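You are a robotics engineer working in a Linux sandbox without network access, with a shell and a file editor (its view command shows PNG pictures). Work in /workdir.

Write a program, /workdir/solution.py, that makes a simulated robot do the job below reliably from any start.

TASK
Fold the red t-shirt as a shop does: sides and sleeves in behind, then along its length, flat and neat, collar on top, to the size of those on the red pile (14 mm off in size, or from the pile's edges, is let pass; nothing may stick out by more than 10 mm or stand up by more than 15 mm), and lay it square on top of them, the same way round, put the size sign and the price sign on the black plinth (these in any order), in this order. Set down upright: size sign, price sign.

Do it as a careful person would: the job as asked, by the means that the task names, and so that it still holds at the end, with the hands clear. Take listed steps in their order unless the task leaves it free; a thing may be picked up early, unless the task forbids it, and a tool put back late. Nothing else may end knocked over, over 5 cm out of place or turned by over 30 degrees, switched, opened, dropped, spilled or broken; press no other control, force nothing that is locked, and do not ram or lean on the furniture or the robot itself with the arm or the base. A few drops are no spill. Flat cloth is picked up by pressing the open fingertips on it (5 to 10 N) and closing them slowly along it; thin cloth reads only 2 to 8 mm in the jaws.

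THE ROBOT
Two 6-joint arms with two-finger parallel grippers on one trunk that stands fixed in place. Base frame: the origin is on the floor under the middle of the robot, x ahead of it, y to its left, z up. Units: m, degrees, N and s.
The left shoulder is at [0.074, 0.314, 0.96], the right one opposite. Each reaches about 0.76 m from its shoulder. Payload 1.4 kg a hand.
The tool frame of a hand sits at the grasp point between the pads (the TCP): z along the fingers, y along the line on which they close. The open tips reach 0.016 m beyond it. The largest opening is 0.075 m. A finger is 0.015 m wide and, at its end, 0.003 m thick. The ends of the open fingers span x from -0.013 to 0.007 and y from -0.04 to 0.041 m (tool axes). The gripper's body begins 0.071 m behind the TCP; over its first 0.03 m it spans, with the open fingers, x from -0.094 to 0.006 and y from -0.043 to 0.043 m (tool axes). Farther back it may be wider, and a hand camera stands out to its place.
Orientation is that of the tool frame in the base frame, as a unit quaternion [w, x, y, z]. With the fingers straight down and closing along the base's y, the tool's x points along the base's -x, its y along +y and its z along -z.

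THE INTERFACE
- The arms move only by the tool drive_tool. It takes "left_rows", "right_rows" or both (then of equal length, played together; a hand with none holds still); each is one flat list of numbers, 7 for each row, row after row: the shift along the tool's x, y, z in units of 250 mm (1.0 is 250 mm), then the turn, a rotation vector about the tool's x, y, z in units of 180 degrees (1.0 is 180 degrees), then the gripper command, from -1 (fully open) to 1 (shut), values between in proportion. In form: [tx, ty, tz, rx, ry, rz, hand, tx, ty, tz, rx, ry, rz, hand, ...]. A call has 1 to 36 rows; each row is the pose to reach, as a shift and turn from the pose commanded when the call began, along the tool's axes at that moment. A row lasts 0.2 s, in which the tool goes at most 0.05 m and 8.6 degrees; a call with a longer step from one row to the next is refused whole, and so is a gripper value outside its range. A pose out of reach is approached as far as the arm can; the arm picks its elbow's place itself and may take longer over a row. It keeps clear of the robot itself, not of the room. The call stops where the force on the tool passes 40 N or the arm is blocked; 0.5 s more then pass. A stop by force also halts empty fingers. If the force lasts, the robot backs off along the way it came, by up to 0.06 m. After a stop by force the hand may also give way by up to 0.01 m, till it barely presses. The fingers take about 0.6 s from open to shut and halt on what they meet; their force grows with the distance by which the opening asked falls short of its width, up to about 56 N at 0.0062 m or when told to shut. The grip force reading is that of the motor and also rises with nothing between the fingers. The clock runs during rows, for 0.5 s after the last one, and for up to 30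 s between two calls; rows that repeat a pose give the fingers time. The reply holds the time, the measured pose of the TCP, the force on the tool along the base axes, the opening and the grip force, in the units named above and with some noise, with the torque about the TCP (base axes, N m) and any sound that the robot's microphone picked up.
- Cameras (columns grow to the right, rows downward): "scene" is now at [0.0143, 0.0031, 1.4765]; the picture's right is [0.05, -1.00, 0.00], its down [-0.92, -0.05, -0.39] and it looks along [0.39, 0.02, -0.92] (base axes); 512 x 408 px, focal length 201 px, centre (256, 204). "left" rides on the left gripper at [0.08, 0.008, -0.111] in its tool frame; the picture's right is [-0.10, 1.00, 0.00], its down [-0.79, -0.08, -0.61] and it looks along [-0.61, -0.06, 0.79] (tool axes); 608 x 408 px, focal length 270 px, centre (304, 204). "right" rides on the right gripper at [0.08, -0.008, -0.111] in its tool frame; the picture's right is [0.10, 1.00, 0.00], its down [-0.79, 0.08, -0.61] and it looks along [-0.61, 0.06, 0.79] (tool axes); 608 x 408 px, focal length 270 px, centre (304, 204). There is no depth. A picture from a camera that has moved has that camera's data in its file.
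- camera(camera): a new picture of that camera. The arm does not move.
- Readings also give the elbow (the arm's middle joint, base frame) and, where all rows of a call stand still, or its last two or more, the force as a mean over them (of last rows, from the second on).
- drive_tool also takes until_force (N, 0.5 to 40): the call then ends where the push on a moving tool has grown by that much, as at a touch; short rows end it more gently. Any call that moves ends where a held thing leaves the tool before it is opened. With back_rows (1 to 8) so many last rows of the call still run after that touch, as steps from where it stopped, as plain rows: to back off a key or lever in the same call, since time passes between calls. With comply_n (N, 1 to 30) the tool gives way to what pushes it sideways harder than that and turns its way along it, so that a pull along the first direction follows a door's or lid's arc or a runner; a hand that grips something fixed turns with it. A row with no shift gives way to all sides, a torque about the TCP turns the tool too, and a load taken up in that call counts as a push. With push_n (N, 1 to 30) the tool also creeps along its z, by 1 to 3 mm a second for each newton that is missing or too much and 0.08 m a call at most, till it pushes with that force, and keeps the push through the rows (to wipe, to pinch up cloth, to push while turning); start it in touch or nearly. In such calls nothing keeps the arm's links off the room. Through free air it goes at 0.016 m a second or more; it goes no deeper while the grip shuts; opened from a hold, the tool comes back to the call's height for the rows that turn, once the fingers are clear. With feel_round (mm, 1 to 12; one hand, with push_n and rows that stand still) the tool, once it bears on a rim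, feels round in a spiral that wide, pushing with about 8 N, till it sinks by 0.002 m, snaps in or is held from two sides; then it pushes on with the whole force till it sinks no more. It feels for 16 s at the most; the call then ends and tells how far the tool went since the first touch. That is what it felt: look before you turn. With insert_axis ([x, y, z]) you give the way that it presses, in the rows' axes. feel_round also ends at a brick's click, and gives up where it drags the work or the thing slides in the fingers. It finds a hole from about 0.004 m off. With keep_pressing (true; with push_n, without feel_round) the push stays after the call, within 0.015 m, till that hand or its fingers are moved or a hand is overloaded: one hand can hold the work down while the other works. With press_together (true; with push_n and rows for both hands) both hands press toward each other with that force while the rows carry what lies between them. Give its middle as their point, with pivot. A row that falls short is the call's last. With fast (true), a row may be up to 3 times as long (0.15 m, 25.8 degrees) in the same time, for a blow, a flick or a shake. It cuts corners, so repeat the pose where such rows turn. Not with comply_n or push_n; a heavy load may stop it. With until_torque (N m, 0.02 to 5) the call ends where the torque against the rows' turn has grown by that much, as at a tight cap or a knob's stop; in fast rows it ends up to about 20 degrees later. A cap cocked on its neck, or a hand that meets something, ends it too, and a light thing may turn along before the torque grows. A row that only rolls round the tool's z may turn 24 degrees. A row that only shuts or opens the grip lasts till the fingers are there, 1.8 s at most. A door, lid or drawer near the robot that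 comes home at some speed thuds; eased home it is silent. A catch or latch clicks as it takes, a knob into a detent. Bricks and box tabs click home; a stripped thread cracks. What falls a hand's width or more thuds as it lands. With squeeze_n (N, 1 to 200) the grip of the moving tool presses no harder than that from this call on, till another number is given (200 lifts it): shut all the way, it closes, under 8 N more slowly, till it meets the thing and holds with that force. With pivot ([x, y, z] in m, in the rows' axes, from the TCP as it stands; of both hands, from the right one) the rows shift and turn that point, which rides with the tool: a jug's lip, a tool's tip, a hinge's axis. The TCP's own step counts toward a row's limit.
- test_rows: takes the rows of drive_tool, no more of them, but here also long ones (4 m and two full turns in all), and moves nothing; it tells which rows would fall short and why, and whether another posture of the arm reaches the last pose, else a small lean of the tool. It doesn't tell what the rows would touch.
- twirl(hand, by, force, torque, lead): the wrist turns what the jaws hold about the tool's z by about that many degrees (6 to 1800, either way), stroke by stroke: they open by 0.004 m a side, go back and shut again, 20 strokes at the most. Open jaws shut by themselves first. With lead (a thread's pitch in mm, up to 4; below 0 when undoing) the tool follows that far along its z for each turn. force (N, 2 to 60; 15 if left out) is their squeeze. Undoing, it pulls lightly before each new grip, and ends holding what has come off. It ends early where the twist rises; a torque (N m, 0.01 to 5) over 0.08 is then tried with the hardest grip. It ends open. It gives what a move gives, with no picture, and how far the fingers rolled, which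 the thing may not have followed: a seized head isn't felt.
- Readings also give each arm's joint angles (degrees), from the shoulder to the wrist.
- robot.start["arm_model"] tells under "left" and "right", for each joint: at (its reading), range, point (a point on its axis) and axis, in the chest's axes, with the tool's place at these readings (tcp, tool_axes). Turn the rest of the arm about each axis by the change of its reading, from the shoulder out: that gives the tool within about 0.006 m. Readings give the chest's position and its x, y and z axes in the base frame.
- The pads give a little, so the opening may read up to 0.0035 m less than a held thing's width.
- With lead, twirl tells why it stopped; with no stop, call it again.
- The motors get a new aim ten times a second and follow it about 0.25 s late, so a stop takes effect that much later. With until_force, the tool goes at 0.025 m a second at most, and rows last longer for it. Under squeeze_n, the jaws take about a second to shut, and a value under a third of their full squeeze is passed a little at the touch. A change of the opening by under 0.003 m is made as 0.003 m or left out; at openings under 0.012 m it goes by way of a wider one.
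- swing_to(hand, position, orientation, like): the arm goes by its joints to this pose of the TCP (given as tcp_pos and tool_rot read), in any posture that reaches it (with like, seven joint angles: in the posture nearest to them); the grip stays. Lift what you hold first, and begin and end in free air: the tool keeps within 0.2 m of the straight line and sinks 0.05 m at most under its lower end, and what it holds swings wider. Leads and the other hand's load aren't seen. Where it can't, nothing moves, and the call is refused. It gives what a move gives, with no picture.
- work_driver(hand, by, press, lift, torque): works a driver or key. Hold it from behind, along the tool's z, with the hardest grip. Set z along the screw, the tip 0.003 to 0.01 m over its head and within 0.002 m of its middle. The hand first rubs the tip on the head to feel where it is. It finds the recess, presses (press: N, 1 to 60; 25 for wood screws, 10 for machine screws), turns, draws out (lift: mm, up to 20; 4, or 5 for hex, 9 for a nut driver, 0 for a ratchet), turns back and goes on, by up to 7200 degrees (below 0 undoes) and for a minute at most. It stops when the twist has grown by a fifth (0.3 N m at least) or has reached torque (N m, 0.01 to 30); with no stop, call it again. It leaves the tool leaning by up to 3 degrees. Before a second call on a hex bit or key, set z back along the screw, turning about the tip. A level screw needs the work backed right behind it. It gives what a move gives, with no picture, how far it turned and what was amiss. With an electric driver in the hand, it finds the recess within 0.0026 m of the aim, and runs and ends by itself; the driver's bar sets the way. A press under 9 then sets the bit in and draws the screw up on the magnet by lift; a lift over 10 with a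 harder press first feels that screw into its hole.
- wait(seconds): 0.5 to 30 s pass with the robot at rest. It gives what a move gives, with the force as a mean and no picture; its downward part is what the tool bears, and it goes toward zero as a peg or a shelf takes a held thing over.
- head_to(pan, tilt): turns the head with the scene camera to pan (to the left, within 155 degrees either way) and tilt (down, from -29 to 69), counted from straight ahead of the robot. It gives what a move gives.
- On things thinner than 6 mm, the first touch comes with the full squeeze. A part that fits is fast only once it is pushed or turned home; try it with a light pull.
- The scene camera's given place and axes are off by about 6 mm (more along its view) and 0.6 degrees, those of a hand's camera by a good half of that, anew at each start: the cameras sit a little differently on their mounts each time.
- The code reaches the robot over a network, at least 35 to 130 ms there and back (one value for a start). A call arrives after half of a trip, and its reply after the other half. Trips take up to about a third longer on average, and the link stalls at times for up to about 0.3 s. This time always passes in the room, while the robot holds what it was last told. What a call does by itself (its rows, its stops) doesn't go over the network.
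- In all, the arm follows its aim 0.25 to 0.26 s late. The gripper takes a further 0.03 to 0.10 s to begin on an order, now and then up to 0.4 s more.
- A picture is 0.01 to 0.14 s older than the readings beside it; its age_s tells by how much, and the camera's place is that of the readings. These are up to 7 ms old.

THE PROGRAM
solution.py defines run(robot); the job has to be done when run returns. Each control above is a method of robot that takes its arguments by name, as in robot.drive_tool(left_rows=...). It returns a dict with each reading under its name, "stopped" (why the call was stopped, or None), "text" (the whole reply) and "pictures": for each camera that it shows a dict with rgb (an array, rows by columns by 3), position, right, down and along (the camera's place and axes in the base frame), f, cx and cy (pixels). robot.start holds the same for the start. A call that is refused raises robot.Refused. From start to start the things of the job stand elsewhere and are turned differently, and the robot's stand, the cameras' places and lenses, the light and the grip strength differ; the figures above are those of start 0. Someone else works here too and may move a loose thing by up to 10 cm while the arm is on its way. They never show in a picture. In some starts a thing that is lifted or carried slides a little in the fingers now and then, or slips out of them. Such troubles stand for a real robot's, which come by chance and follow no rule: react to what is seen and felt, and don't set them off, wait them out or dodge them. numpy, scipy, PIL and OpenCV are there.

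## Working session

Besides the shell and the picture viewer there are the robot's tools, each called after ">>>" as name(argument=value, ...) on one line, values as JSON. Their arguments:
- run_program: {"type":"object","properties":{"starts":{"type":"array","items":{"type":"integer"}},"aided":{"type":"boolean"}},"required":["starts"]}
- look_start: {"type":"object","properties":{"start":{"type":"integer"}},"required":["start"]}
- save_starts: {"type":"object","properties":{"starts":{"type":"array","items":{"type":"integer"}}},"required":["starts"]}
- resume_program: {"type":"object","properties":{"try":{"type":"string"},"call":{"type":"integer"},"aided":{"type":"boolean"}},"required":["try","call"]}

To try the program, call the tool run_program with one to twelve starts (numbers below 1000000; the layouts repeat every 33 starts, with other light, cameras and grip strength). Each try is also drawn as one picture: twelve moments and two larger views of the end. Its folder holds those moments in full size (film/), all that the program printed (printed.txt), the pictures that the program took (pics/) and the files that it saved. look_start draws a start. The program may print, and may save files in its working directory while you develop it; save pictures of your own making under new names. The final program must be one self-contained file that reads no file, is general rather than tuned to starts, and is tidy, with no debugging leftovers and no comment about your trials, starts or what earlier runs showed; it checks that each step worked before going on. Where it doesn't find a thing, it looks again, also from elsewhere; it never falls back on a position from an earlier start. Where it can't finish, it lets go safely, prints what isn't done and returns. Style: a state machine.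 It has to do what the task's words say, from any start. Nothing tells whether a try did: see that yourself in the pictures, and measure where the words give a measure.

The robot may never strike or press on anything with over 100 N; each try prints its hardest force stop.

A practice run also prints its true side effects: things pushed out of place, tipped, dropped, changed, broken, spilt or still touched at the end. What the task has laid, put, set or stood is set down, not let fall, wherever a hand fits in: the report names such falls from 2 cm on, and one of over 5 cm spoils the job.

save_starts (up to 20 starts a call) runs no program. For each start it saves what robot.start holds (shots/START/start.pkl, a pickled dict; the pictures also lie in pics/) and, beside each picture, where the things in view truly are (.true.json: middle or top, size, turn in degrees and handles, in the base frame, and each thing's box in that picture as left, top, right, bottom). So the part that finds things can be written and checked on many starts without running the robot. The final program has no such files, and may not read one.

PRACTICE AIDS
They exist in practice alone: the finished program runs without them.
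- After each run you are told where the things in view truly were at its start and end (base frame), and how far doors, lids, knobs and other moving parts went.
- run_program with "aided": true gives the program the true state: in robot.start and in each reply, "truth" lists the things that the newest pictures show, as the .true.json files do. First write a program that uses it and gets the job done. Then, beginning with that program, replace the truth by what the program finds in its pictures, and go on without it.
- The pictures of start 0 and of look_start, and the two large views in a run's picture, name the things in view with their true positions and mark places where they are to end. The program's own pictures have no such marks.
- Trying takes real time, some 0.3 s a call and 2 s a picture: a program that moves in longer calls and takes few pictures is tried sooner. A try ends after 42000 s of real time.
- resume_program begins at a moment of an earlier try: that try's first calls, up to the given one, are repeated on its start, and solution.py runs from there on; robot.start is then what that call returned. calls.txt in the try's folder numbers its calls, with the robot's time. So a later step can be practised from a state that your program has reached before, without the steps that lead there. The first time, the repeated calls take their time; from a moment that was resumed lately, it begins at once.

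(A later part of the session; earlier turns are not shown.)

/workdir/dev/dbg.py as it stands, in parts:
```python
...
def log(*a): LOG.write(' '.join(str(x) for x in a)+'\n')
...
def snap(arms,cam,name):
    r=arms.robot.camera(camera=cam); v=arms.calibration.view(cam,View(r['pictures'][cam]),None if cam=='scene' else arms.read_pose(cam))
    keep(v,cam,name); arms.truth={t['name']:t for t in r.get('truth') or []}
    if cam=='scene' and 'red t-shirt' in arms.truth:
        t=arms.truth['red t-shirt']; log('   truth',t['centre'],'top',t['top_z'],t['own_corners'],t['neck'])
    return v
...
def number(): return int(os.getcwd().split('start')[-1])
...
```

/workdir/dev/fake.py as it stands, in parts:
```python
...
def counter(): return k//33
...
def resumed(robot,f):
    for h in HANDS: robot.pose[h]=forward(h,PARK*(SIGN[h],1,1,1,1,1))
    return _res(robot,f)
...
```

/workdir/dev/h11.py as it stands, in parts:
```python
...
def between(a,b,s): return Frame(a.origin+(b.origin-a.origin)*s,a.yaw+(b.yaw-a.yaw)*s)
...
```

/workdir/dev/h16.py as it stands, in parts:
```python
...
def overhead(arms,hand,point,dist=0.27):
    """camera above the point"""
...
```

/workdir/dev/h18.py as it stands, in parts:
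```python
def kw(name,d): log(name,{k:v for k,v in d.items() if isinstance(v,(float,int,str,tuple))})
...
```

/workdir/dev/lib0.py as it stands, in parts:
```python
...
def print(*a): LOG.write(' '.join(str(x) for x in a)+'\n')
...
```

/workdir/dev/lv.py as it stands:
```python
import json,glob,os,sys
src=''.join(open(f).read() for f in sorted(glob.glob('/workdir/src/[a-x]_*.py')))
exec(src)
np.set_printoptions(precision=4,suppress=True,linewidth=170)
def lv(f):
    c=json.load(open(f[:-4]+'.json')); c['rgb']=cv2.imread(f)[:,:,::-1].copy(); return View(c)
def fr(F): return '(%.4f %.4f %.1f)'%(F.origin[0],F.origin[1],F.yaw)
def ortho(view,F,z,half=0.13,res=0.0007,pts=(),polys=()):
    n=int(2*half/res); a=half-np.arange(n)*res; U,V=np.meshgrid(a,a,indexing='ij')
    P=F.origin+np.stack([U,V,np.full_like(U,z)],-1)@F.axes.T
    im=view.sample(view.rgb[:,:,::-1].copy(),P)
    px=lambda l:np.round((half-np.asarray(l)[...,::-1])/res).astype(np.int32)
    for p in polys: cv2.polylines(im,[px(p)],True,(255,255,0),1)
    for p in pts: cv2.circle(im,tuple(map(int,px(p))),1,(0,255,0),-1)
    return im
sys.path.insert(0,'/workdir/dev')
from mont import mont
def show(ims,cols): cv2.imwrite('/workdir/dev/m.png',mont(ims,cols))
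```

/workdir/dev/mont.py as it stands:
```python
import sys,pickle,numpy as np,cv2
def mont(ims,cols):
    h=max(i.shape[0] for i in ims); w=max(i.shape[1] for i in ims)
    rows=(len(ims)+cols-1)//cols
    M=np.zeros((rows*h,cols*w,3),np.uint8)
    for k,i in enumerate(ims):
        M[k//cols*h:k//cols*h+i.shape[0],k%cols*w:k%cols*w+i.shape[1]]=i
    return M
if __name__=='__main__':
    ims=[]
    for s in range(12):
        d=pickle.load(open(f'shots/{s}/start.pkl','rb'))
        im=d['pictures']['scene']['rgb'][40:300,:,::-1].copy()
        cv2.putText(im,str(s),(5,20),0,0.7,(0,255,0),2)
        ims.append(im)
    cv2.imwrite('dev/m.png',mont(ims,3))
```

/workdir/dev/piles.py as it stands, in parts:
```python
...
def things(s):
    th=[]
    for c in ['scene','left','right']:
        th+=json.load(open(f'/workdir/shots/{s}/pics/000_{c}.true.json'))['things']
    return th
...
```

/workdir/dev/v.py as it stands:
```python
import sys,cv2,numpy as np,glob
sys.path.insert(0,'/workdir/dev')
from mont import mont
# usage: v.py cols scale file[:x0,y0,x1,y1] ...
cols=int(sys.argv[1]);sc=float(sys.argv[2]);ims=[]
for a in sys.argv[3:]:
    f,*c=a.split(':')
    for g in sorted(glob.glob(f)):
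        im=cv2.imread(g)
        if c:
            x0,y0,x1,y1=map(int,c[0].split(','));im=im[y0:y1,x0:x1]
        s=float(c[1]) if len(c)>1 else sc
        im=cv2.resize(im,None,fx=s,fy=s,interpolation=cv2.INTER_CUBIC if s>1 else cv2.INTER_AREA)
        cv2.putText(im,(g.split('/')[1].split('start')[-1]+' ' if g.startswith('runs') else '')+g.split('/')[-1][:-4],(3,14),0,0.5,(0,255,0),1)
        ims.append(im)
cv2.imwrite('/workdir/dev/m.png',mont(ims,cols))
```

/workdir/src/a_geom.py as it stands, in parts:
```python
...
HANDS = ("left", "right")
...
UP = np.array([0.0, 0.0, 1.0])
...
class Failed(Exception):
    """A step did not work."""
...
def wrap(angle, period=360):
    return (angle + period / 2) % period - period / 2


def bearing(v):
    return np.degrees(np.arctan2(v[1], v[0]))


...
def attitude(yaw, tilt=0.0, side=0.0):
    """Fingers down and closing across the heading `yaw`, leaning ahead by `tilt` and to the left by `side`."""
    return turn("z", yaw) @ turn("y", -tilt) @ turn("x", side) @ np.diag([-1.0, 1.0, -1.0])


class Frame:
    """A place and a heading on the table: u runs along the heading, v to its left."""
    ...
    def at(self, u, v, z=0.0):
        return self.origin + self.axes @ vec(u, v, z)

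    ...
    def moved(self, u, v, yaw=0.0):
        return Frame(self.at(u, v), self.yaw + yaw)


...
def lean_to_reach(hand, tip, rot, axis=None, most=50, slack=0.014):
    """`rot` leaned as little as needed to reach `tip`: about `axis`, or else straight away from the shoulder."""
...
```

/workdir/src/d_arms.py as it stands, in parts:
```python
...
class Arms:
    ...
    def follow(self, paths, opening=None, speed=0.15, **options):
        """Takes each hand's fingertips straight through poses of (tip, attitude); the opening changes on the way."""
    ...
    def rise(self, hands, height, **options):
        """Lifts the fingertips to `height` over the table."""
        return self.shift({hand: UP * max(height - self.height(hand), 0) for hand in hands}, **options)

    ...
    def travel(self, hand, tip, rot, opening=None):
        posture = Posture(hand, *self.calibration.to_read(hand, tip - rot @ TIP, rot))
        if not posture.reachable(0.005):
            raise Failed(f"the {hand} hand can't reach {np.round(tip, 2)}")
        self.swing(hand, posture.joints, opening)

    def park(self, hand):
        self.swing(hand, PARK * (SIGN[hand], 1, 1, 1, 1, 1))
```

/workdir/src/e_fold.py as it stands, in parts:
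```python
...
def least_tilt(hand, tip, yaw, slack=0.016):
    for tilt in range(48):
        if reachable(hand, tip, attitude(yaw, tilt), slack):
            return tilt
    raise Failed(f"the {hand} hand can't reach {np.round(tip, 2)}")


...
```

View /workdir/dev/m2.png

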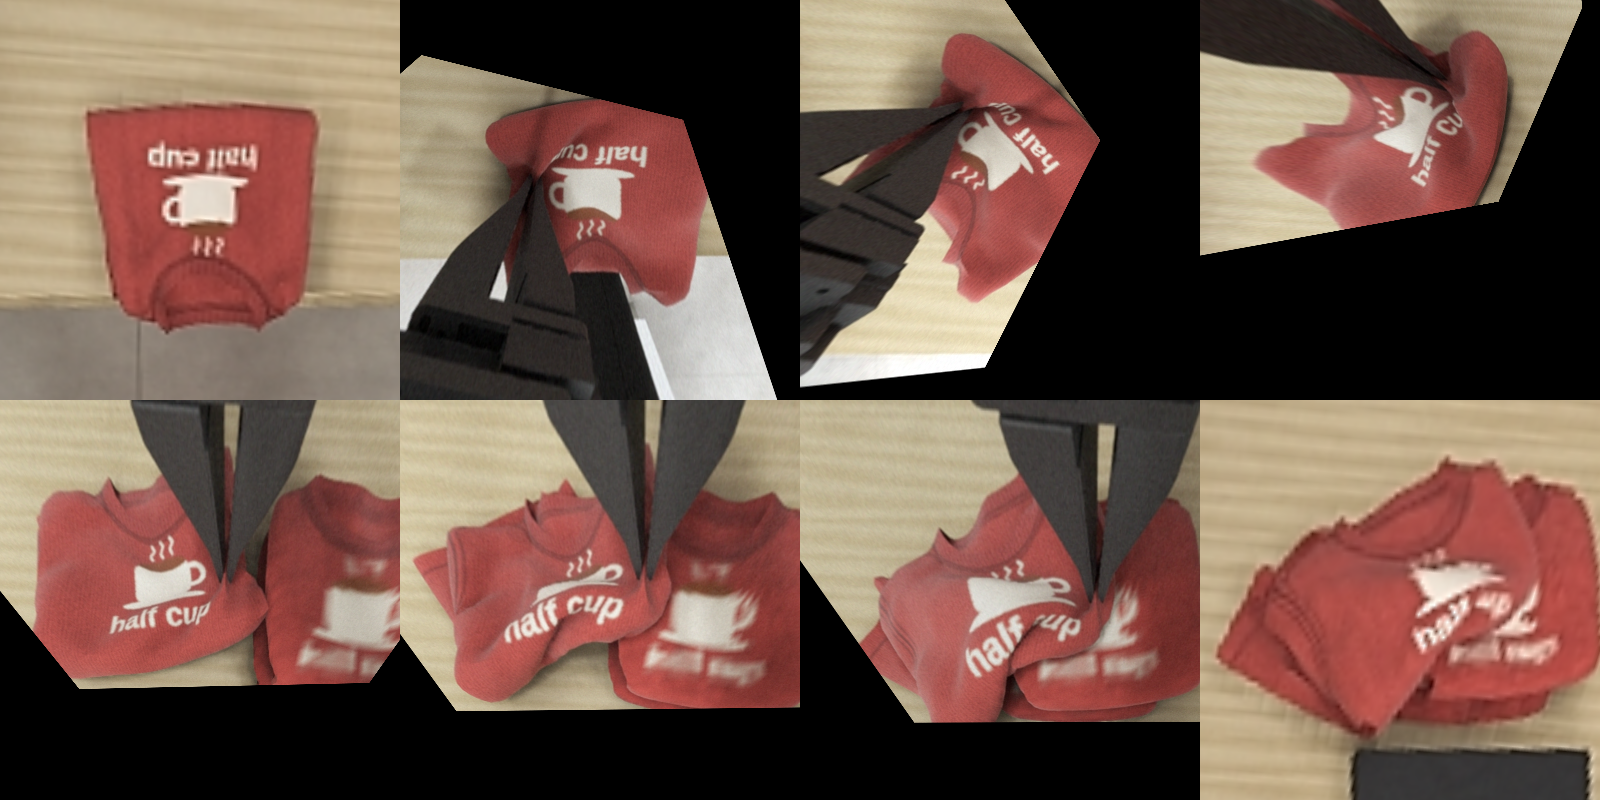

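View /workdir/dev/m.png

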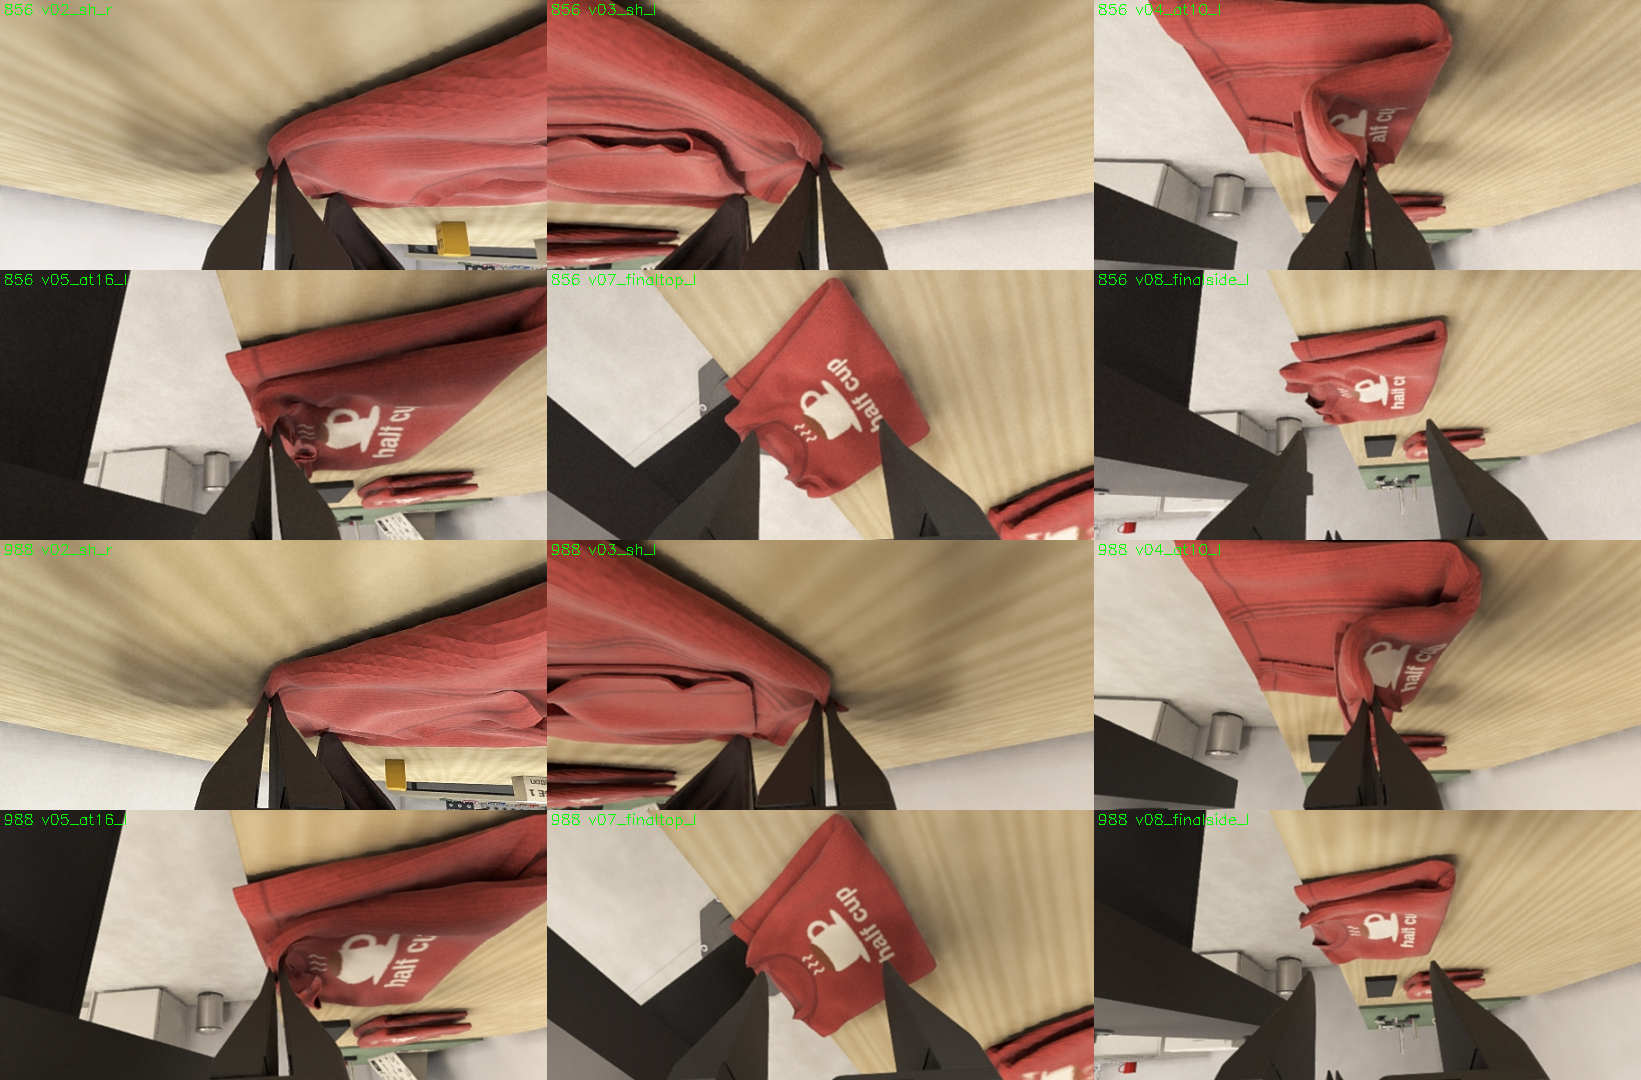

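```bash
cd /workdir && cat dev/piles.py; cat > /tmp/a.py <<'EOF'
exec(open('/workdir/dev/lv.py').read())
from piles import things
for k in range(33):
    T=things(k); 
    pl=[t for t in T if t['name']=='black plinth'][0]; ps=[t for t in T if t['name']=='folded red t-shirt']; p=max(ps,key=lambda t:t['centre'][2])
    t=[t for t in T if t['name']=='red t-shirt'][0]; c=np.array(t['own_corners']); h=(c[0]+c[1])/2
    yaw=wrap(p.get('yaw_deg',p.get('turn',0))+90,180) if 1 else 0
    F=Frame(p['centre'],yaw); a=F.at(0,0.15); b=F.at(0,0.25)
    try: tl=[least_tilt('right',q+0.07*UP,yaw,0.016) for q in (a,F.at(0,-0.09))]
    except Failed: tl=None
    pc=pl.get('centre',pl.get('top'))
    print(k,'edge %.3f'%(pc[0]-0.09),'hem',h[:2].round(2),'%3.0f'%bearing(np.array(t['neck'])-h),'pile',np.round(p['centre'][:2],2),'%4.0f'%yaw,'hitch',a[:2].round(2),'pk',b[:2].round(2),tl,'plinth',np.round(pc[:2],2))
print(p)
EOF
python3 /tmp/a.py
```

```text
import json,numpy as np
def things(s):
    th=[]
    for c in ['scene','left','right']:
        th+=json.load(open(f'/workdir/shots/{s}/pics/000_{c}.true.json'))['things']
    return th
if __name__=='__main__':
  for s in range(33):
    th=things(s); p=[t for t in th if 'folded' in t['name'] or 'pile' in t['name']]
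    pl=[t for t in th if 'plinth' in t['name']]
    if not p: print(s,'none',pl[0]['top'] if pl else None); continue
    t=p[-1]; c=np.array(t.get('centre',t.get('top'))); col=(t['yaw']+90+180)%360-180
    near=c[:2]-0.089*np.array([np.cos(np.radians(col)),np.sin(np.radians(col))])
    sw=np.degrees(np.arctan2(near[1]+0.3,near[0]-0.06))
    print(s,t['name'],len(p),c,'col %.0f swing %.0f c-sw %.0f dist %.2f'%(col,sw,col-sw,np.hypot(near[1]+0.3,near[0]-0.06)),pl[0]['top'] if pl else None)
  print(p)
0 edge 0.325 hem [0.39 0.03]   1 pile [ 0.57 -0.28]  -90 hitch [ 0.72 -0.28] pk [ 0.82 -0.28] None plinth [ 0.42 -0.34]
1 edge 0.225 hem [ 0.31 -0.04]  -6 pile [ 0.49 -0.42]  -90 hitch [ 0.64 -0.42] pk [ 0.74 -0.42] None plinth [ 0.32 -0.44]
2 edge 0.175 hem [0.29 0.01]   5 pile [ 0.52 -0.33]  -90 hitch [ 0.67 -0.33] pk [ 0.77 -0.33] None plinth [ 0.26 -0.34]
3 edge 0.225 hem [0.27 0.03]  -2 pile [ 0.57 -0.35]  -90 hitch [ 0.72 -0.35] pk [ 0.82 -0.35] None plinth [ 0.32 -0.39]
4 edge 0.275 hem [0.37 0.  ]   4 pile [ 0.58 -0.28]  -90 hitch [ 0.73 -0.28] pk [ 0.83 -0.28] None plinth [ 0.36 -0.34]
5 edge 0.275 hem [ 0.33 -0.01]   7 pile [ 0.58 -0.3 ]  -90 hitch [ 0.73 -0.3 ] pk [ 0.83 -0.3 ] None plinth [ 0.36 -0.34]
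6 edge 0.225 hem [ 0.27 -0.08]  -6 pile [ 0.58 -0.4 ]  -90 hitch [ 0.73 -0.4 ] pk [ 0.83 -0.4 ] None plinth [ 0.32 -0.44]Traceback (most recent call last):
  File "/tmp/a.py", line 5, in <module>
    pl=[t for t in T if t['name']=='black plinth'][0]; ps=[t for t in T if t['name']=='folded red t-shirt']; p=max(ps,key=lambda t:t['centre'][2])
                                                                                                               ~~~^^^^^^^^^^^^^^^^^^^^^^^^^^^^^^^^
ValueError: max() iterable argument is empty
```

```bash
cd /workdir && cat > /tmp/a.py <<'EOF'
exec(open('/workdir/dev/lv.py').read())
from piles import things
out=[]
for k in range(33):
    T=things(k); 
    pl=[t for t in T if t['name']=='black plinth']; ps=[t for t in T if 'folded' in t['name'] or 'pile' in t['name']]
    if not ps: print(k,'none'); continue
    p=max(ps,key=lambda t:t.get('centre',t.get('top'))[2]); C=p.get('centre',p.get('top'))
    t=[t for t in T if t['name']=='red t-shirt'][0]; c=np.array(t['own_corners']); h=(c[0]+c[1])/2
    yaw=wrap(p['yaw']+90,180)
    F=Frame(C,yaw); a=F.at(0,0.15); b=F.at(0,0.25)
    try: tl=[least_tilt('right',q+0.07*UP,yaw,0.016) for q in (a,F.at(0,-0.09))]
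    except Failed: tl=None
    pc=pl[0]['top'] if pl else [np.nan]*2
    print(k,'edge %.3f'%(pc[0]-0.09),'hem',h[:2].round(2),'%3.0f'%bearing(np.array(t['neck'])-h),'pile',np.round(C[:2],2),'%4.0f'%yaw,'hitch',a[:2].round(2),'pk',b[:2].round(2),tl,'plinth',np.round(pc[:2],2))
EOF
python3 /tmp/a.py
```

```text
0 edge 0.325 hem [0.39 0.03]   1 pile [ 0.57 -0.28]  -15 hitch [ 0.61 -0.13] pk [ 0.64 -0.04] [28, 8] plinth [ 0.42 -0.34]
1 edge 0.225 hem [ 0.31 -0.04]  -6 pile [ 0.49 -0.42]   -4 hitch [ 0.5  -0.28] pk [ 0.51 -0.18] [0, 2] plinth [ 0.32 -0.44]
2 edge 0.175 hem [0.29 0.01]   5 pile [ 0.52 -0.33]   -7 hitch [ 0.54 -0.19] pk [ 0.55 -0.09] [7, 1] plinth [ 0.26 -0.34]
3 edge 0.225 hem [0.27 0.03]  -2 pile [ 0.57 -0.35]    4 hitch [ 0.56 -0.2 ] pk [ 0.55 -0.1 ] [10, 17] plinth [ 0.32 -0.39]
4 edge 0.275 hem [0.37 0.  ]   4 pile [ 0.58 -0.28]    9 hitch [ 0.56 -0.13] pk [ 0.54 -0.04] [14, 18] plinth [ 0.36 -0.34]
5 edge 0.275 hem [ 0.33 -0.01]   7 pile [ 0.58 -0.3 ]    0 hitch [ 0.58 -0.15] pk [ 0.58 -0.05] [18, 15] plinth [ 0.36 -0.34]
6 edge 0.225 hem [ 0.27 -0.08]  -6 pile [ 0.58 -0.4 ]    9 hitch [ 0.56 -0.25] pk [ 0.54 -0.16] [9, 25] plinth [ 0.32 -0.44]
7 none
8 edge 0.325 hem [ 0.36 -0.05]  -3 pile [ 0.57 -0.53]  -20 hitch [ 0.62 -0.39] pk [ 0.65 -0.29] [23, 24] plinth [ 0.42 -0.44]
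9 edge 0.275 hem [ 0.3  -0.07]   2 pile [ 0.56 -0.39]   17 hitch [ 0.52 -0.25] pk [ 0.49 -0.15] [0, 23] plinth [ 0.36 -0.44]
10 edge 0.225 hem [0.28 0.02]   0 pile [ 0.56 -0.4 ]  -21 hitch [ 0.62 -0.26] pk [ 0.65 -0.17] [23, 10] plinth [ 0.32 -0.44]
11 edge 0.275 hem [0.36 0.04]  15 pile [ 0.57 -0.28]    4 hitch [ 0.56 -0.13] pk [ 0.55 -0.03] [16, 14] plinth [ 0.36 -0.29]
12 edge 0.225 hem [0.3  0.03]  15 pile [ 0.47 -0.32]    8 hitch [ 0.45 -0.17] pk [ 0.43 -0.07] [0, 0] plinth [ 0.32 -0.29]
13 none
14 none
15 edge 0.225 hem [0.28 0.  ]   5 pile [ 0.46 -0.41]   -8 hitch [ 0.48 -0.26] pk [ 0.49 -0.17] [0, 0] plinth [ 0.32 -0.34]
16 none
17 edge 0.225 hem [ 0.31 -0.04]   9 pile [ 0.59 -0.34]   -2 hitch [ 0.59 -0.19] pk [ 0.6  -0.09] [19, 19] plinth [ 0.32 -0.39]
18 none
19 edge 0.325 hem [ 0.41 -0.11]   4 pile [ 0.57 -0.46]   34 hitch [ 0.48 -0.34] pk [ 0.43 -0.25] None plinth [ 0.42 -0.44]
20 none
21 none
22 edge 0.175 hem [ 0.3  -0.06]  13 pile [ 0.41 -0.48]   -3 hitch [ 0.41 -0.33] pk [ 0.42 -0.23] [0, 0] plinth [ 0.26 -0.39]
23 none
24 none
25 edge 0.225 hem [ 0.29 -0.07]   0 pile [ 0.5 -0.4]   30 hitch [ 0.42 -0.27] pk [ 0.37 -0.18] [0, 13] plinth [ 0.32 -0.44]
26 edge 0.175 hem [ 0.26 -0.06]  -8 pile [ 0.44 -0.47]  -33 hitch [ 0.52 -0.35] pk [ 0.58 -0.26] [0, 0] plinth [ 0.26 -0.49]
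27 edge 0.225 hem [0.25 0.09]   2 pile [ 0.52 -0.28]  -17 hitch [ 0.57 -0.13] pk [ 0.6  -0.04] [18, 0] plinth [ 0.32 -0.29]
28 edge 0.275 hem [ 0.31 -0.09]   7 pile [ 0.59 -0.45]   -3 hitch [ 0.6 -0.3] pk [ 0.61 -0.2 ] [18, 28] plinth [ 0.36 -0.44]
29 edge 0.175 hem [0.25 0.01]   2 pile [ 0.46 -0.44]  -22 hitch [ 0.52 -0.3 ] pk [ 0.55 -0.21] [0, 0] plinth [ 0.26 -0.39]
30 none
31 edge 0.275 hem [0.33 0.04]  -3 pile [ 0.52 -0.3 ]   -6 hitch [ 0.54 -0.15] pk [ 0.55 -0.06] [9, 1] plinth [ 0.36 -0.34]
32 edge 0.225 hem [0.34 0.12] -10 pile [ 0.5  -0.23]   13 hitch [ 0.47 -0.08] pk [0.44 0.01] [0, 0] plinth [ 0.32 -0.29]
```

```bash
cd /workdir && cat > dev/h21.py <<'EOF'
def spin_strip(arms,a,b,spots=(0.115,-0.12),opening=0.03,depth=0.003,speed=0.07,heads=(-129,-51),parts=3):
    """a, b: frames in the middle of the strip"""
    kw('SPIN',locals())
    n=int(abs(b.yaw-a.yaw)/6)+1; frames=[between(a,b,s) for s in np.linspace(0,1,n+1)]; paths={}
    for h,u,head in zip(HANDS,spots,heads):
        paths[h]=[]
        for f in frames:
            t=f.at(u,0,-depth); rot=lean_to_reach(h,t+0.01*UP,attitude(f.yaw+head),slack=0.018)
            paths[h].append((t+UP*abs(rot[2,1])*opening/2,rot))
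    for h in HANDS:
        t,r=paths[h][0]; arms.travel(h,t+0.07*UP,lean_to_reach(h,t+0.07*UP,r,slack=0.018),opening)
    arms.follow({h:[(paths[h][0][0]+0.025*UP,paths[h][0][1])] for h in HANDS},speed=0.08)
    arms.follow({h:paths[h][:1] for h in HANDS},speed=0.04)
    for k in range(parts):
        ok=arms.follow({h:paths[h][1+k*n//parts:1+(k+1)*n//parts] for h in HANDS},speed=speed); snap(arms,'scene','spin%d'%k)
        if not ok: raise Failed('spin')
    arms.rise(HANDS,0.08)
    for h in HANDS: arms.park(h)
EOF
cat > dev/e21.py <<'EOF'
def run(robot):
    n=number(); k=counter()
    try:
        arms=resumed(robot,'032_start%d'%n)
        strip={856:Frame((0.2703,0.0169),1.8),889:Frame((0.2724,0.0185),1.2),988:Frame((0.2719,0.0116),3.3)}[n]
        snap(arms,'scene','before')
        a=strip.moved(0.175,0); b=Frame((0.47,0.0),180)
        spin_strip(arms,a,b,opening=[0.03,0.06][k%2])
        snap(arms,'scene','after')
        overhead(arms,'left',b.at(0,0),0.33); snap(arms,'left','top'); arms.park('left')
    except Exception as e:
        import traceback; log(traceback.format_exc())
EOF
dev/b.sh dev/h11.py dev/h12.py dev/h15.py dev/h16.py dev/h18.py dev/h19.py dev/h20.py dev/h21.py dev/e21.py; python3 dev/fake.py 856 30; echo 0 > dev/counter
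```

```text
built
  pic v01_before_s
SPIN {'spots': (0.115, -0.12), 'opening': 0.06, 'depth': 0.003, 'speed': 0.07, 'heads': (-129, -51), 'parts': 3}
  #3 t=7.8 l n=34 tip=[560.2  26.   72.7] d=[-0.  0.  0.] z=[ 0.2  -0.11 -0.97] F=[0, 0, 0] w=60.0 gf=0 wall=0   
  #4 t=12.7 r n=22 tip=[325.3  18.6  67. ] d=[-0. -0.  0.] z=[-0. -0. -1.] F=[0, 0, 0] w=60.0 gf=0 wall=0   
  #5 t=13.8 l n=3 tip=[560.2  26.   27.7] d=[-0.  0.  0.] z=[ 0.17 -0.09 -0.98] F=[0, 0, 0] w=60.0 gf=0 wall=0   
  #5 t=13.8 r n=3 tip=[325.3  18.6  22. ] d=[-0. -0.  0.] z=[-0. -0. -1.] F=[0, 0, 0] w=60.0 gf=0 wall=0   
  #6 t=15.1 l n=4 tip=[560.2  26.    2.7] d=[-0.  0.  0.] z=[ 0.17 -0.09 -0.98] F=[0, 0, 0] w=60.0 gf=0 wall=0   
  #6 t=15.1 r n=4 tip=[325.3  18.6  -3. ] d=[-0. -0.  0.] z=[-0. -0. -1.] F=[0, 0, 0] w=60.0 gf=0 wall=0   
  #7 t=17.6 l n=10 tip=[508.9 115.7  -2.6] d=[-0.  0.  0.] z=[ 0.02 -0.01 -1.  ] F=[0, 0, 0] w=60.0 gf=0 wall=0   
  #7 t=17.6 r n=10 tip=[395.7 -90.2  -3. ] d=[-0. -0.  0.] z=[-0. -0. -1.] F=[0, 0, 0] w=60.0 gf=0 wall=0   
  pic v02_spin0_s
  #9 t=20.1 l n=10 tip=[403.2 106.5  -3. ] d=[-0.  0.  0.] z=[-0.  0. -1.] F=[0, 0, 0] w=60.0 gf=0 wall=0   
  #9 t=20.1 r n=10 tip=[522.8 -95.8  -0.9] d=[-0. -0.  0.] z=[ 0.09  0.04 -1.  ] F=[0, 0, 0] w=60.0 gf=0 wall=0   
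  pic v03_spin1_s
  #11 t=22.6 l n=10 tip=[355.   0.  -3.] d=[-0.  0.  0.] z=[-0.  0. -1.] F=[0, 0, 0] w=60.0 gf=0 wall=0   
  #11 t=22.6 r n=10 tip=[590.   -0.    7.1] d=[-0. -0.  0.] z=[ 0.3   0.17 -0.94] F=[0, 0, 0] w=60.0 gf=0 wall=0   
  pic v04_spin2_s
  #13 t=23.7 l n=3 tip=[355.   0.  80.] d=[-0.  0.  0.] z=[-0.  0. -1.] F=[0, 0, 0] w=60.0 gf=0 wall=0   
  #13 t=23.7 r n=3 tip=[590.  -0.  80.] d=[-0. -0.  0.] z=[ 0.31  0.18 -0.93] F=[0, 0, 0] w=60.0 gf=0 wall=0   
  #14 t=28.4 l n=21 tip=[193.1 590.2 233.4] d=[-0. -0.  0.] z=[ 0.04  0.11 -0.99] F=[0, 0, 0] w=60.0 gf=0 wall=0   
  #15 t=35.7 r n=34 tip=[ 193.6 -579.9  232.6] d=[ 0. -0.  0.] z=[ 0.05 -0.05 -1.  ] F=[0, 0, 0] w=60.0 gf=0 wall=1   
  pic v05_after_s
  #17 t=41.2 l n=25 tip=[448.   82.1 161.4] d=[-0. -0.  0.] z=[ 0.02 -0.08 -1.  ] F=[0, 0, 0] w=75.0 gf=0 wall=1   
  pic v06_top_l
  #19 t=46.7 l n=25 tip=[193.1 590.2 233.4] d=[-0. -0.  0.] z=[ 0.04  0.11 -0.99] F=[0, 0, 0] w=75.0 gf=0 wall=1   
```

>>> resume_program(try="032_start856", call=96, aided=true)

```text
start 856: the program ran to its end; ended at 201 s after 7 calls; force stops 0; side effects: none; picture: runs/036_start856/film.png
truly, at the start (base frame, m): red t-shirt middle [0.51, 0.028, 0.742], its own corners (two of the hem, then the upper outer ends) [[0.32, -0.097, 0.742], [0.335, 0.172, 0.745], [0.609, 0.232, 0.743], [0.586, -0.186, 0.743]], the middle of its top edge [0.67, 0.019, 0.742], 100% lying open; size sign middle [0.4, 0.465, 0.761], turned -28.0 degrees; black plinth top [0.365, -0.34, 0.755], turned -90.0 degrees; price sign middle [0.527, 0.283, 0.761], turned 75.0 degrees; folded red t-shirt middle [0.522, -0.304, 0.77], turned -96.0 degrees; folded red t-shirt middle [0.518, -0.306, 0.75], turned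 -99.0 degrees
truly, at the end (base frame, m): red t-shirt middle [0.44, 0.02, 0.747], its own corners (two of the hem, then the upper outer ends) [[0.278, -0.014, 0.749], [0.271, 0.047, 0.752], [0.492, -0.017, 0.753], [0.517, 0.059, 0.761]], the middle of its top edge [0.602, 0.027, 0.742], 57% lying open; size sign middle [0.4, 0.465, 0.761], turned -28.0 degrees; black plinth top [0.365, -0.34, 0.755], turned -90.0 degrees; folded red t-shirt middle [0.518, -0.306, 0.75], turned -99.0 degrees; folded red t-shirt middle [0.522, -0.304, 0.77], turned -96.0 degrees
```

>>> resume_program(try="032_start988", call=112, aided=true)

```text
start 988: the program ran to its end; ended at 236 s after 7 calls; force stops 0; side effects: none; picture: runs/037_start988/film.png
truly, at the start (base frame, m): red t-shirt middle [0.51, 0.028, 0.742], its own corners (two of the hem, then the upper outer ends) [[0.32, -0.097, 0.742], [0.335, 0.172, 0.745], [0.609, 0.232, 0.743], [0.586, -0.186, 0.743]], the middle of its top edge [0.67, 0.019, 0.742], 100% lying open; size sign middle [0.4, 0.465, 0.761], turned -28.0 degrees; black plinth top [0.365, -0.34, 0.755], turned -90.0 degrees; price sign middle [0.527, 0.283, 0.761], turned 75.0 degrees; folded red t-shirt middle [0.522, -0.304, 0.77], turned -96.0 degrees; folded red t-shirt middle [0.518, -0.306, 0.75], turned -99.0 degrees
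truly, at the end (base frame, m): red t-shirt middle [0.443, 0.019, 0.746], its own corners (two of the hem, then the upper outer ends) [[0.277, -0.019, 0.749], [0.274, 0.043, 0.752], [0.496, -0.03, 0.752], [0.526, 0.064, 0.756]], the middle of its top edge [0.605, 0.029, 0.742], 57% lying open; size sign middle [0.4, 0.465, 0.761], turned -28.0 degrees; black plinth top [0.365, -0.34, 0.755], turned -90.0 degrees; folded red t-shirt middle [0.518, -0.306, 0.75], turned -99.0 degrees; folded red t-shirt middle [0.522, -0.304, 0.77], turned -96.0 degrees
```

```bash
cd /workdir && cut -c1-420 runs/036_start856/log.txt; cut -c1-420 runs/037_start988/log.txt | grep NOTOK
```

```text
  pic v01_before_s
   truth [0.44, 0.02, 0.747] top 0.769 [[0.278, -0.014, 0.749], [0.271, 0.047, 0.752], [0.492, -0.017, 0.753], [0.517, 0.059, 0.761]] [0.602, 0.027, 0.742]
SPIN {'spots': (0.115, -0.12), 'opening': 0.03, 'depth': 0.003, 'speed': 0.07, 'heads': (-129, -51), 'parts': 3}
  #3 t=193.4 l n=34 tip=[561.4  26.8  70.7] d=[1. 1. 1.] z=[ 0.2  -0.11 -0.97] F=[4.7, -3.4, -0.3] w=29.6 gf=0.1 wall=8   
  #7 t=201.0 r n=22 tip=[389.5 -62.  106.5] d=[ 64. -79.  39.] z=[ 0.04  0.03 -1.  ] F=[0.4, 0.9, 1.2] w=29.9 gf=0.1 wall=12  ['right hand out of reach, approached as far as the arm can: row 19 (row 19: the arm would meet the other arm; short by 0.033 m and 1.0 degrees)'] NOTOK
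Traceback (most recent call last):
  File "solution.py", line 1256, in run
    spin_strip(arms,a,b,opening=[0.03,0.06][k%2])
    ~~~~~~~~~~^^^^^^^^^^^^^^^^^^^^^^^^^^^^^^^^^^^
  File "solution.py", line 1241, in spin_strip
    t,r=paths[h][0]; arms.travel(h,t+0.07*UP,lean_to_reach(h,t+0.07*UP,r,slack=0.018),opening)
                     ~~~~~~~~~~~^^^^^^^^^^^^^^^^^^^^^^^^^^^^^^^^^^^^^^^^^^^^^^^^^^^^^^^^^^^^^^
  File "solution.py", line 678, in travel
    self.swing(hand, posture.joints, opening)
    ~~~~~~~~~~^^^^^^^^^^^^^^^^^^^^^^^^^^^^^^^
  File "solution.py", line 672, in swing
    raise Failed(f"the {hand} arm was stopped on its way")
<run_path>.Failed: the right arm was stopped on its way

  #7 t=236.0 r n=22 tip=[385.7 -57.5 104.8] d=[ 58. -71.  38.] z=[ 0.04  0.03 -1.  ] F=[-2.5, -1.2, 0.1] w=59.9 gf=0.1 wall=13  ['right hand out of reach, approached as far as the arm can: row 19 (row 19: the arm would meet the other arm; short by 0.025 m and 1.0 degrees)'] NOTOK
```

```bash
cd /workdir && python3 - <<'EOF'
s=open('dev/h21.py').read()
s=s.replace("heads=(-129,-51)","heads=((-100,60),(-60,100))").replace("for f in frames:","for f,hd in zip(frames,np.linspace(*head,len(frames))):").replace("attitude(f.yaw+head)","attitude(hd)").replace("    for h in HANDS:\n        t,r=paths","    for h in HANDS[::-1]:\n        t,r=paths").replace("    for h in HANDS: arms.park(h)","    for h in HANDS[::-1]: arms.park(h)")
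open('dev/h21.py','w').write(s)
EOF
dev/b.sh dev/h11.py dev/h12.py dev/h15.py dev/h16.py dev/h18.py dev/h19.py dev/h20.py dev/h21.py dev/e21.py; python3 dev/fake.py 856 3; echo 0 > dev/counter
```

```text
built
  pic v06_top_l
  #19 t=44.9 l n=25 tip=[193.1 590.2 233.4] d=[-0.  0.  0.] z=[ 0.04  0.11 -0.99] F=[0, 0, 0] w=75.0 gf=0 wall=1   
```

>>> resume_program(try="032_start856", call=96, aided=true)

```text
start 856: the program ran to its end; ended at 211 s after 15 calls; force stops 0; side effects: kids tee is still touched; picture: runs/038_start856/film.png
truly, at the start (base frame, m): red t-shirt middle [0.51, 0.028, 0.742], its own corners (two of the hem, then the upper outer ends) [[0.32, -0.097, 0.742], [0.335, 0.172, 0.745], [0.609, 0.232, 0.743], [0.586, -0.186, 0.743]], the middle of its top edge [0.67, 0.019, 0.742], 100% lying open; size sign middle [0.4, 0.465, 0.761], turned -28.0 degrees; black plinth top [0.365, -0.34, 0.755], turned -90.0 degrees; price sign middle [0.527, 0.283, 0.761], turned 75.0 degrees; folded red t-shirt middle [0.522, -0.304, 0.77], turned -96.0 degrees; folded red t-shirt middle [0.518, -0.306, 0.75], turned -99.0 degrees
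truly, at the end (base frame, m): red t-shirt middle [0.458, 0.001, 0.747], its own corners (two of the hem, then the upper outer ends) [[0.624, -0.017, 0.749], [0.605, -0.075, 0.754], [0.421, 0.049, 0.753], [0.364, -0.011, 0.756]], the middle of its top edge [0.314, 0.059, 0.742], 54% lying open; folded red t-shirt middle [0.518, -0.306, 0.75], turned -99.0 degrees; folded red t-shirt middle [0.522, -0.304, 0.77], turned -96.0 degrees
```

>>> resume_program(try="032_start988", call=112, aided=true)

```text
start 988: the program ran to its end; ended at 247 s after 15 calls; force stops 0; side effects: kids tee is still touched; picture: runs/039_start988/film.png
truly, at the start (base frame, m): red t-shirt middle [0.51, 0.028, 0.742], its own corners (two of the hem, then the upper outer ends) [[0.32, -0.097, 0.742], [0.335, 0.172, 0.745], [0.609, 0.232, 0.743], [0.586, -0.186, 0.743]], the middle of its top edge [0.67, 0.019, 0.742], 100% lying open; size sign middle [0.4, 0.465, 0.761], turned -28.0 degrees; black plinth top [0.365, -0.34, 0.755], turned -90.0 degrees; price sign middle [0.527, 0.283, 0.761], turned 75.0 degrees; folded red t-shirt middle [0.522, -0.304, 0.77], turned -96.0 degrees; folded red t-shirt middle [0.518, -0.306, 0.75], turned -99.0 degrees
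truly, at the end (base frame, m): red t-shirt middle [0.455, -0.005, 0.748], its own corners (two of the hem, then the upper outer ends) [[0.624, -0.017, 0.754], [0.606, -0.06, 0.753], [0.424, 0.045, 0.753], [0.356, -0.022, 0.751]], the middle of its top edge [0.306, 0.043, 0.742], 50% lying open; folded red t-shirt middle [0.518, -0.306, 0.75], turned -99.0 degrees; folded red t-shirt middle [0.522, -0.304, 0.77], turned -96.0 degrees
```

```bash
cd /workdir && cut -c1-330 runs/038_start856/log.txt; cut -c1-420 runs/039_start988/log.txt | grep NOTOK; python3 dev/v.py 6 2 'runs/038_start856/v*_s.png:150,110,310,290' 'runs/038_start856/v*_l.png:150,0,470,360:1' 'runs/039_start988/v*_s.png:150,110,310,290' 'runs/039_start988/v*_l.png:150,0,470,360:1'
```

```text
  pic v01_before_s
   truth [0.44, 0.02, 0.747] top 0.769 [[0.278, -0.014, 0.749], [0.271, 0.047, 0.752], [0.492, -0.017, 0.753], [0.517, 0.059, 0.761]] [0.602, 0.027, 0.742]
SPIN {'spots': (0.115, -0.12), 'opening': 0.03, 'depth': 0.003, 'speed': 0.07, 'heads': ((-100, 60), (-60, 100)), 'parts': 3}
  #3 t=191.1 r n=22 tip=[325.1  19.7  68.4] d=[-0.  1.  1.] z=[-0.  0. -1.] F=[1.2, 1.0, 1.1] w=29.9 gf=0.0 wall=7   
  #4 t=197.5 l n=29 tip=[561.5  24.7  72.5] d=[ 1. -1.  2.] z=[ 0.27 -0.15 -0.95] F=[-11.2, 7.5, -0.7] w=29.6 gf=0.2 wall=10   
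  #5 t=198.7 l n=3 tip=[561.8  25.7  26.1] d=[ 2. -0.  0.] z=[ 0.24 -0.14 -0.96] F=[-11.0, 6.5, 0.9] w=29.6 gf=0.1 wall=13   
  #5 t=198.7 r n=3 tip=[325.2  18.1  22.7] d=[-0. -1.  1.] z=[ 0.  0. -1.] F=[-1.4, 0.9, 2.0] w=29.9 gf=0.1 wall=13   
  #6 t=200.1 l n=4 tip=[562.9  26.2   7. ] d=[3. 0. 6.] z=[ 0.25 -0.13 -0.96] F=[5.9, -4.0, 7.5] w=29.6 gf=0.1 wall=20   
  #6 t=200.1 r n=4 tip=[325.   18.5   2.2] d=[-0. -0.  5.] z=[-0.    0.01 -1.  ] F=[-1.9, -2.3, 8.9] w=29.9 gf=0.1 wall=20   
  #7 t=202.7 l n=10 tip=[518.8 110.6   3.1] d=[ 9. -5.  5.] z=[ 0.08 -0.04 -1.  ] F=[-8.1, 2.8, 6.1] w=29.6 gf=0.1 wall=40   
  #7 t=202.7 r n=10 tip=[388.9 -86.5   1. ] d=[-6.  3.  4.] z=[-0.03  0.02 -1.  ] F=[3.7, 3.3, 3.2] w=29.9 gf=0.0 wall=40   
  pic v02_spin0_s
   truth [0.449, 0.015, 0.746] top 0.769 [[0.378, -0.133, 0.749], [0.327, -0.101, 0.754], [0.51, 0.033, 0.753], [0.466, 0.103, 0.755]] [0.542, 0.146, 0.742]
  #9 t=205.4 l n=10 tip=[412.2 104.7   2.6] d=[ 9. -2.  5.] z=[ 0.03 -0.01 -1.  ] F=[1.4, 3.3, 8.5] w=29.6 gf=0.1 wall=64   
  #9 t=205.4 r n=10 tip=[515.1 -98.7   0. ] d=[-7. -3.  2.] z=[ 0.09  0.04 -1.  ] F=[-9.6, -5.8, 4.2] w=29.9 gf=0.1 wall=64   
  pic v03_spin1_s
   truth [0.45, 0.005, 0.747] top 0.769 [[0.545, -0.129, 0.749], [0.491, -0.149, 0.754], [0.462, 0.063, 0.753], [0.379, 0.062, 0.754]] [0.387, 0.148, 0.742]
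  #14 t=210.8 l n=10 tip=[363.2  37.1   2.7] d=[ 8. 36.  7.] z=[ 0.01 -0.   -1.  ] F=[-0.5, 3.9, 10.3] w=29.6 gf=0.1 wall=109  ['left hand out of reach, approached as far as the arm can: row 8 (row 8: the arm would meet the other arm; short by 0.012 m and 5.0 degrees)', 'right hand out of reach, approached as far as the arm can:
  #14 t=210.8 r n=10 tip=[586.  -32.4   6. ] d=[ -3. -32.   4.] z=[ 0.35  0.15 -0.92] F=[-4.5, -4.2, 4.0] w=29.9 gf=0.0 wall=109  ['left hand out of reach, approached as far as the arm can: row 8 (row 8: the arm would meet the other arm; short by 0.012 m and 5.0 degrees)', 'right hand out of reach, approached as far as the arm c
  pic v04_spin2_s
   truth [0.458, 0.001, 0.747] top 0.768 [[0.624, -0.017, 0.749], [0.605, -0.075, 0.754], [0.421, 0.049, 0.753], [0.364, -0.011, 0.756]] [0.314, 0.059, 0.742]
Traceback (most recent call last):
  File "solution.py", line 1256, in run
    spin_strip(arms,a,b,opening=[0.03,0.06][k%2])
    ~~~~~~~~~~^^^^^^^^^^^^^^^^^^^^^^^^^^^^^^^^^^^
  File "solution.py", line 1246, in spin_strip
    if not ok: raise Failed('spin')
               ^^^^^^^^^^^^^^^^^^^^
<run_path>.Failed: spin

  #14 t=246.7 l n=10 tip=[359.6  17.6   3.8] d=[ 4. 17.  7.] z=[ 0.01 -0.01 -1.  ] F=[-1.3, 4.3, 10.9] w=59.9 gf=0.1 wall=104  ['left hand out of reach, approached as far as the arm can: row 9 (row 9: the arm would meet the other arm; short by 0.007 m and 3.0 degrees)', 'right hand out of reach, approached as far as the arm can: row 9 (row 9: the arm would meet the other arm; short by 0.011 m and 5.0 degrees)'] NOTOK
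```

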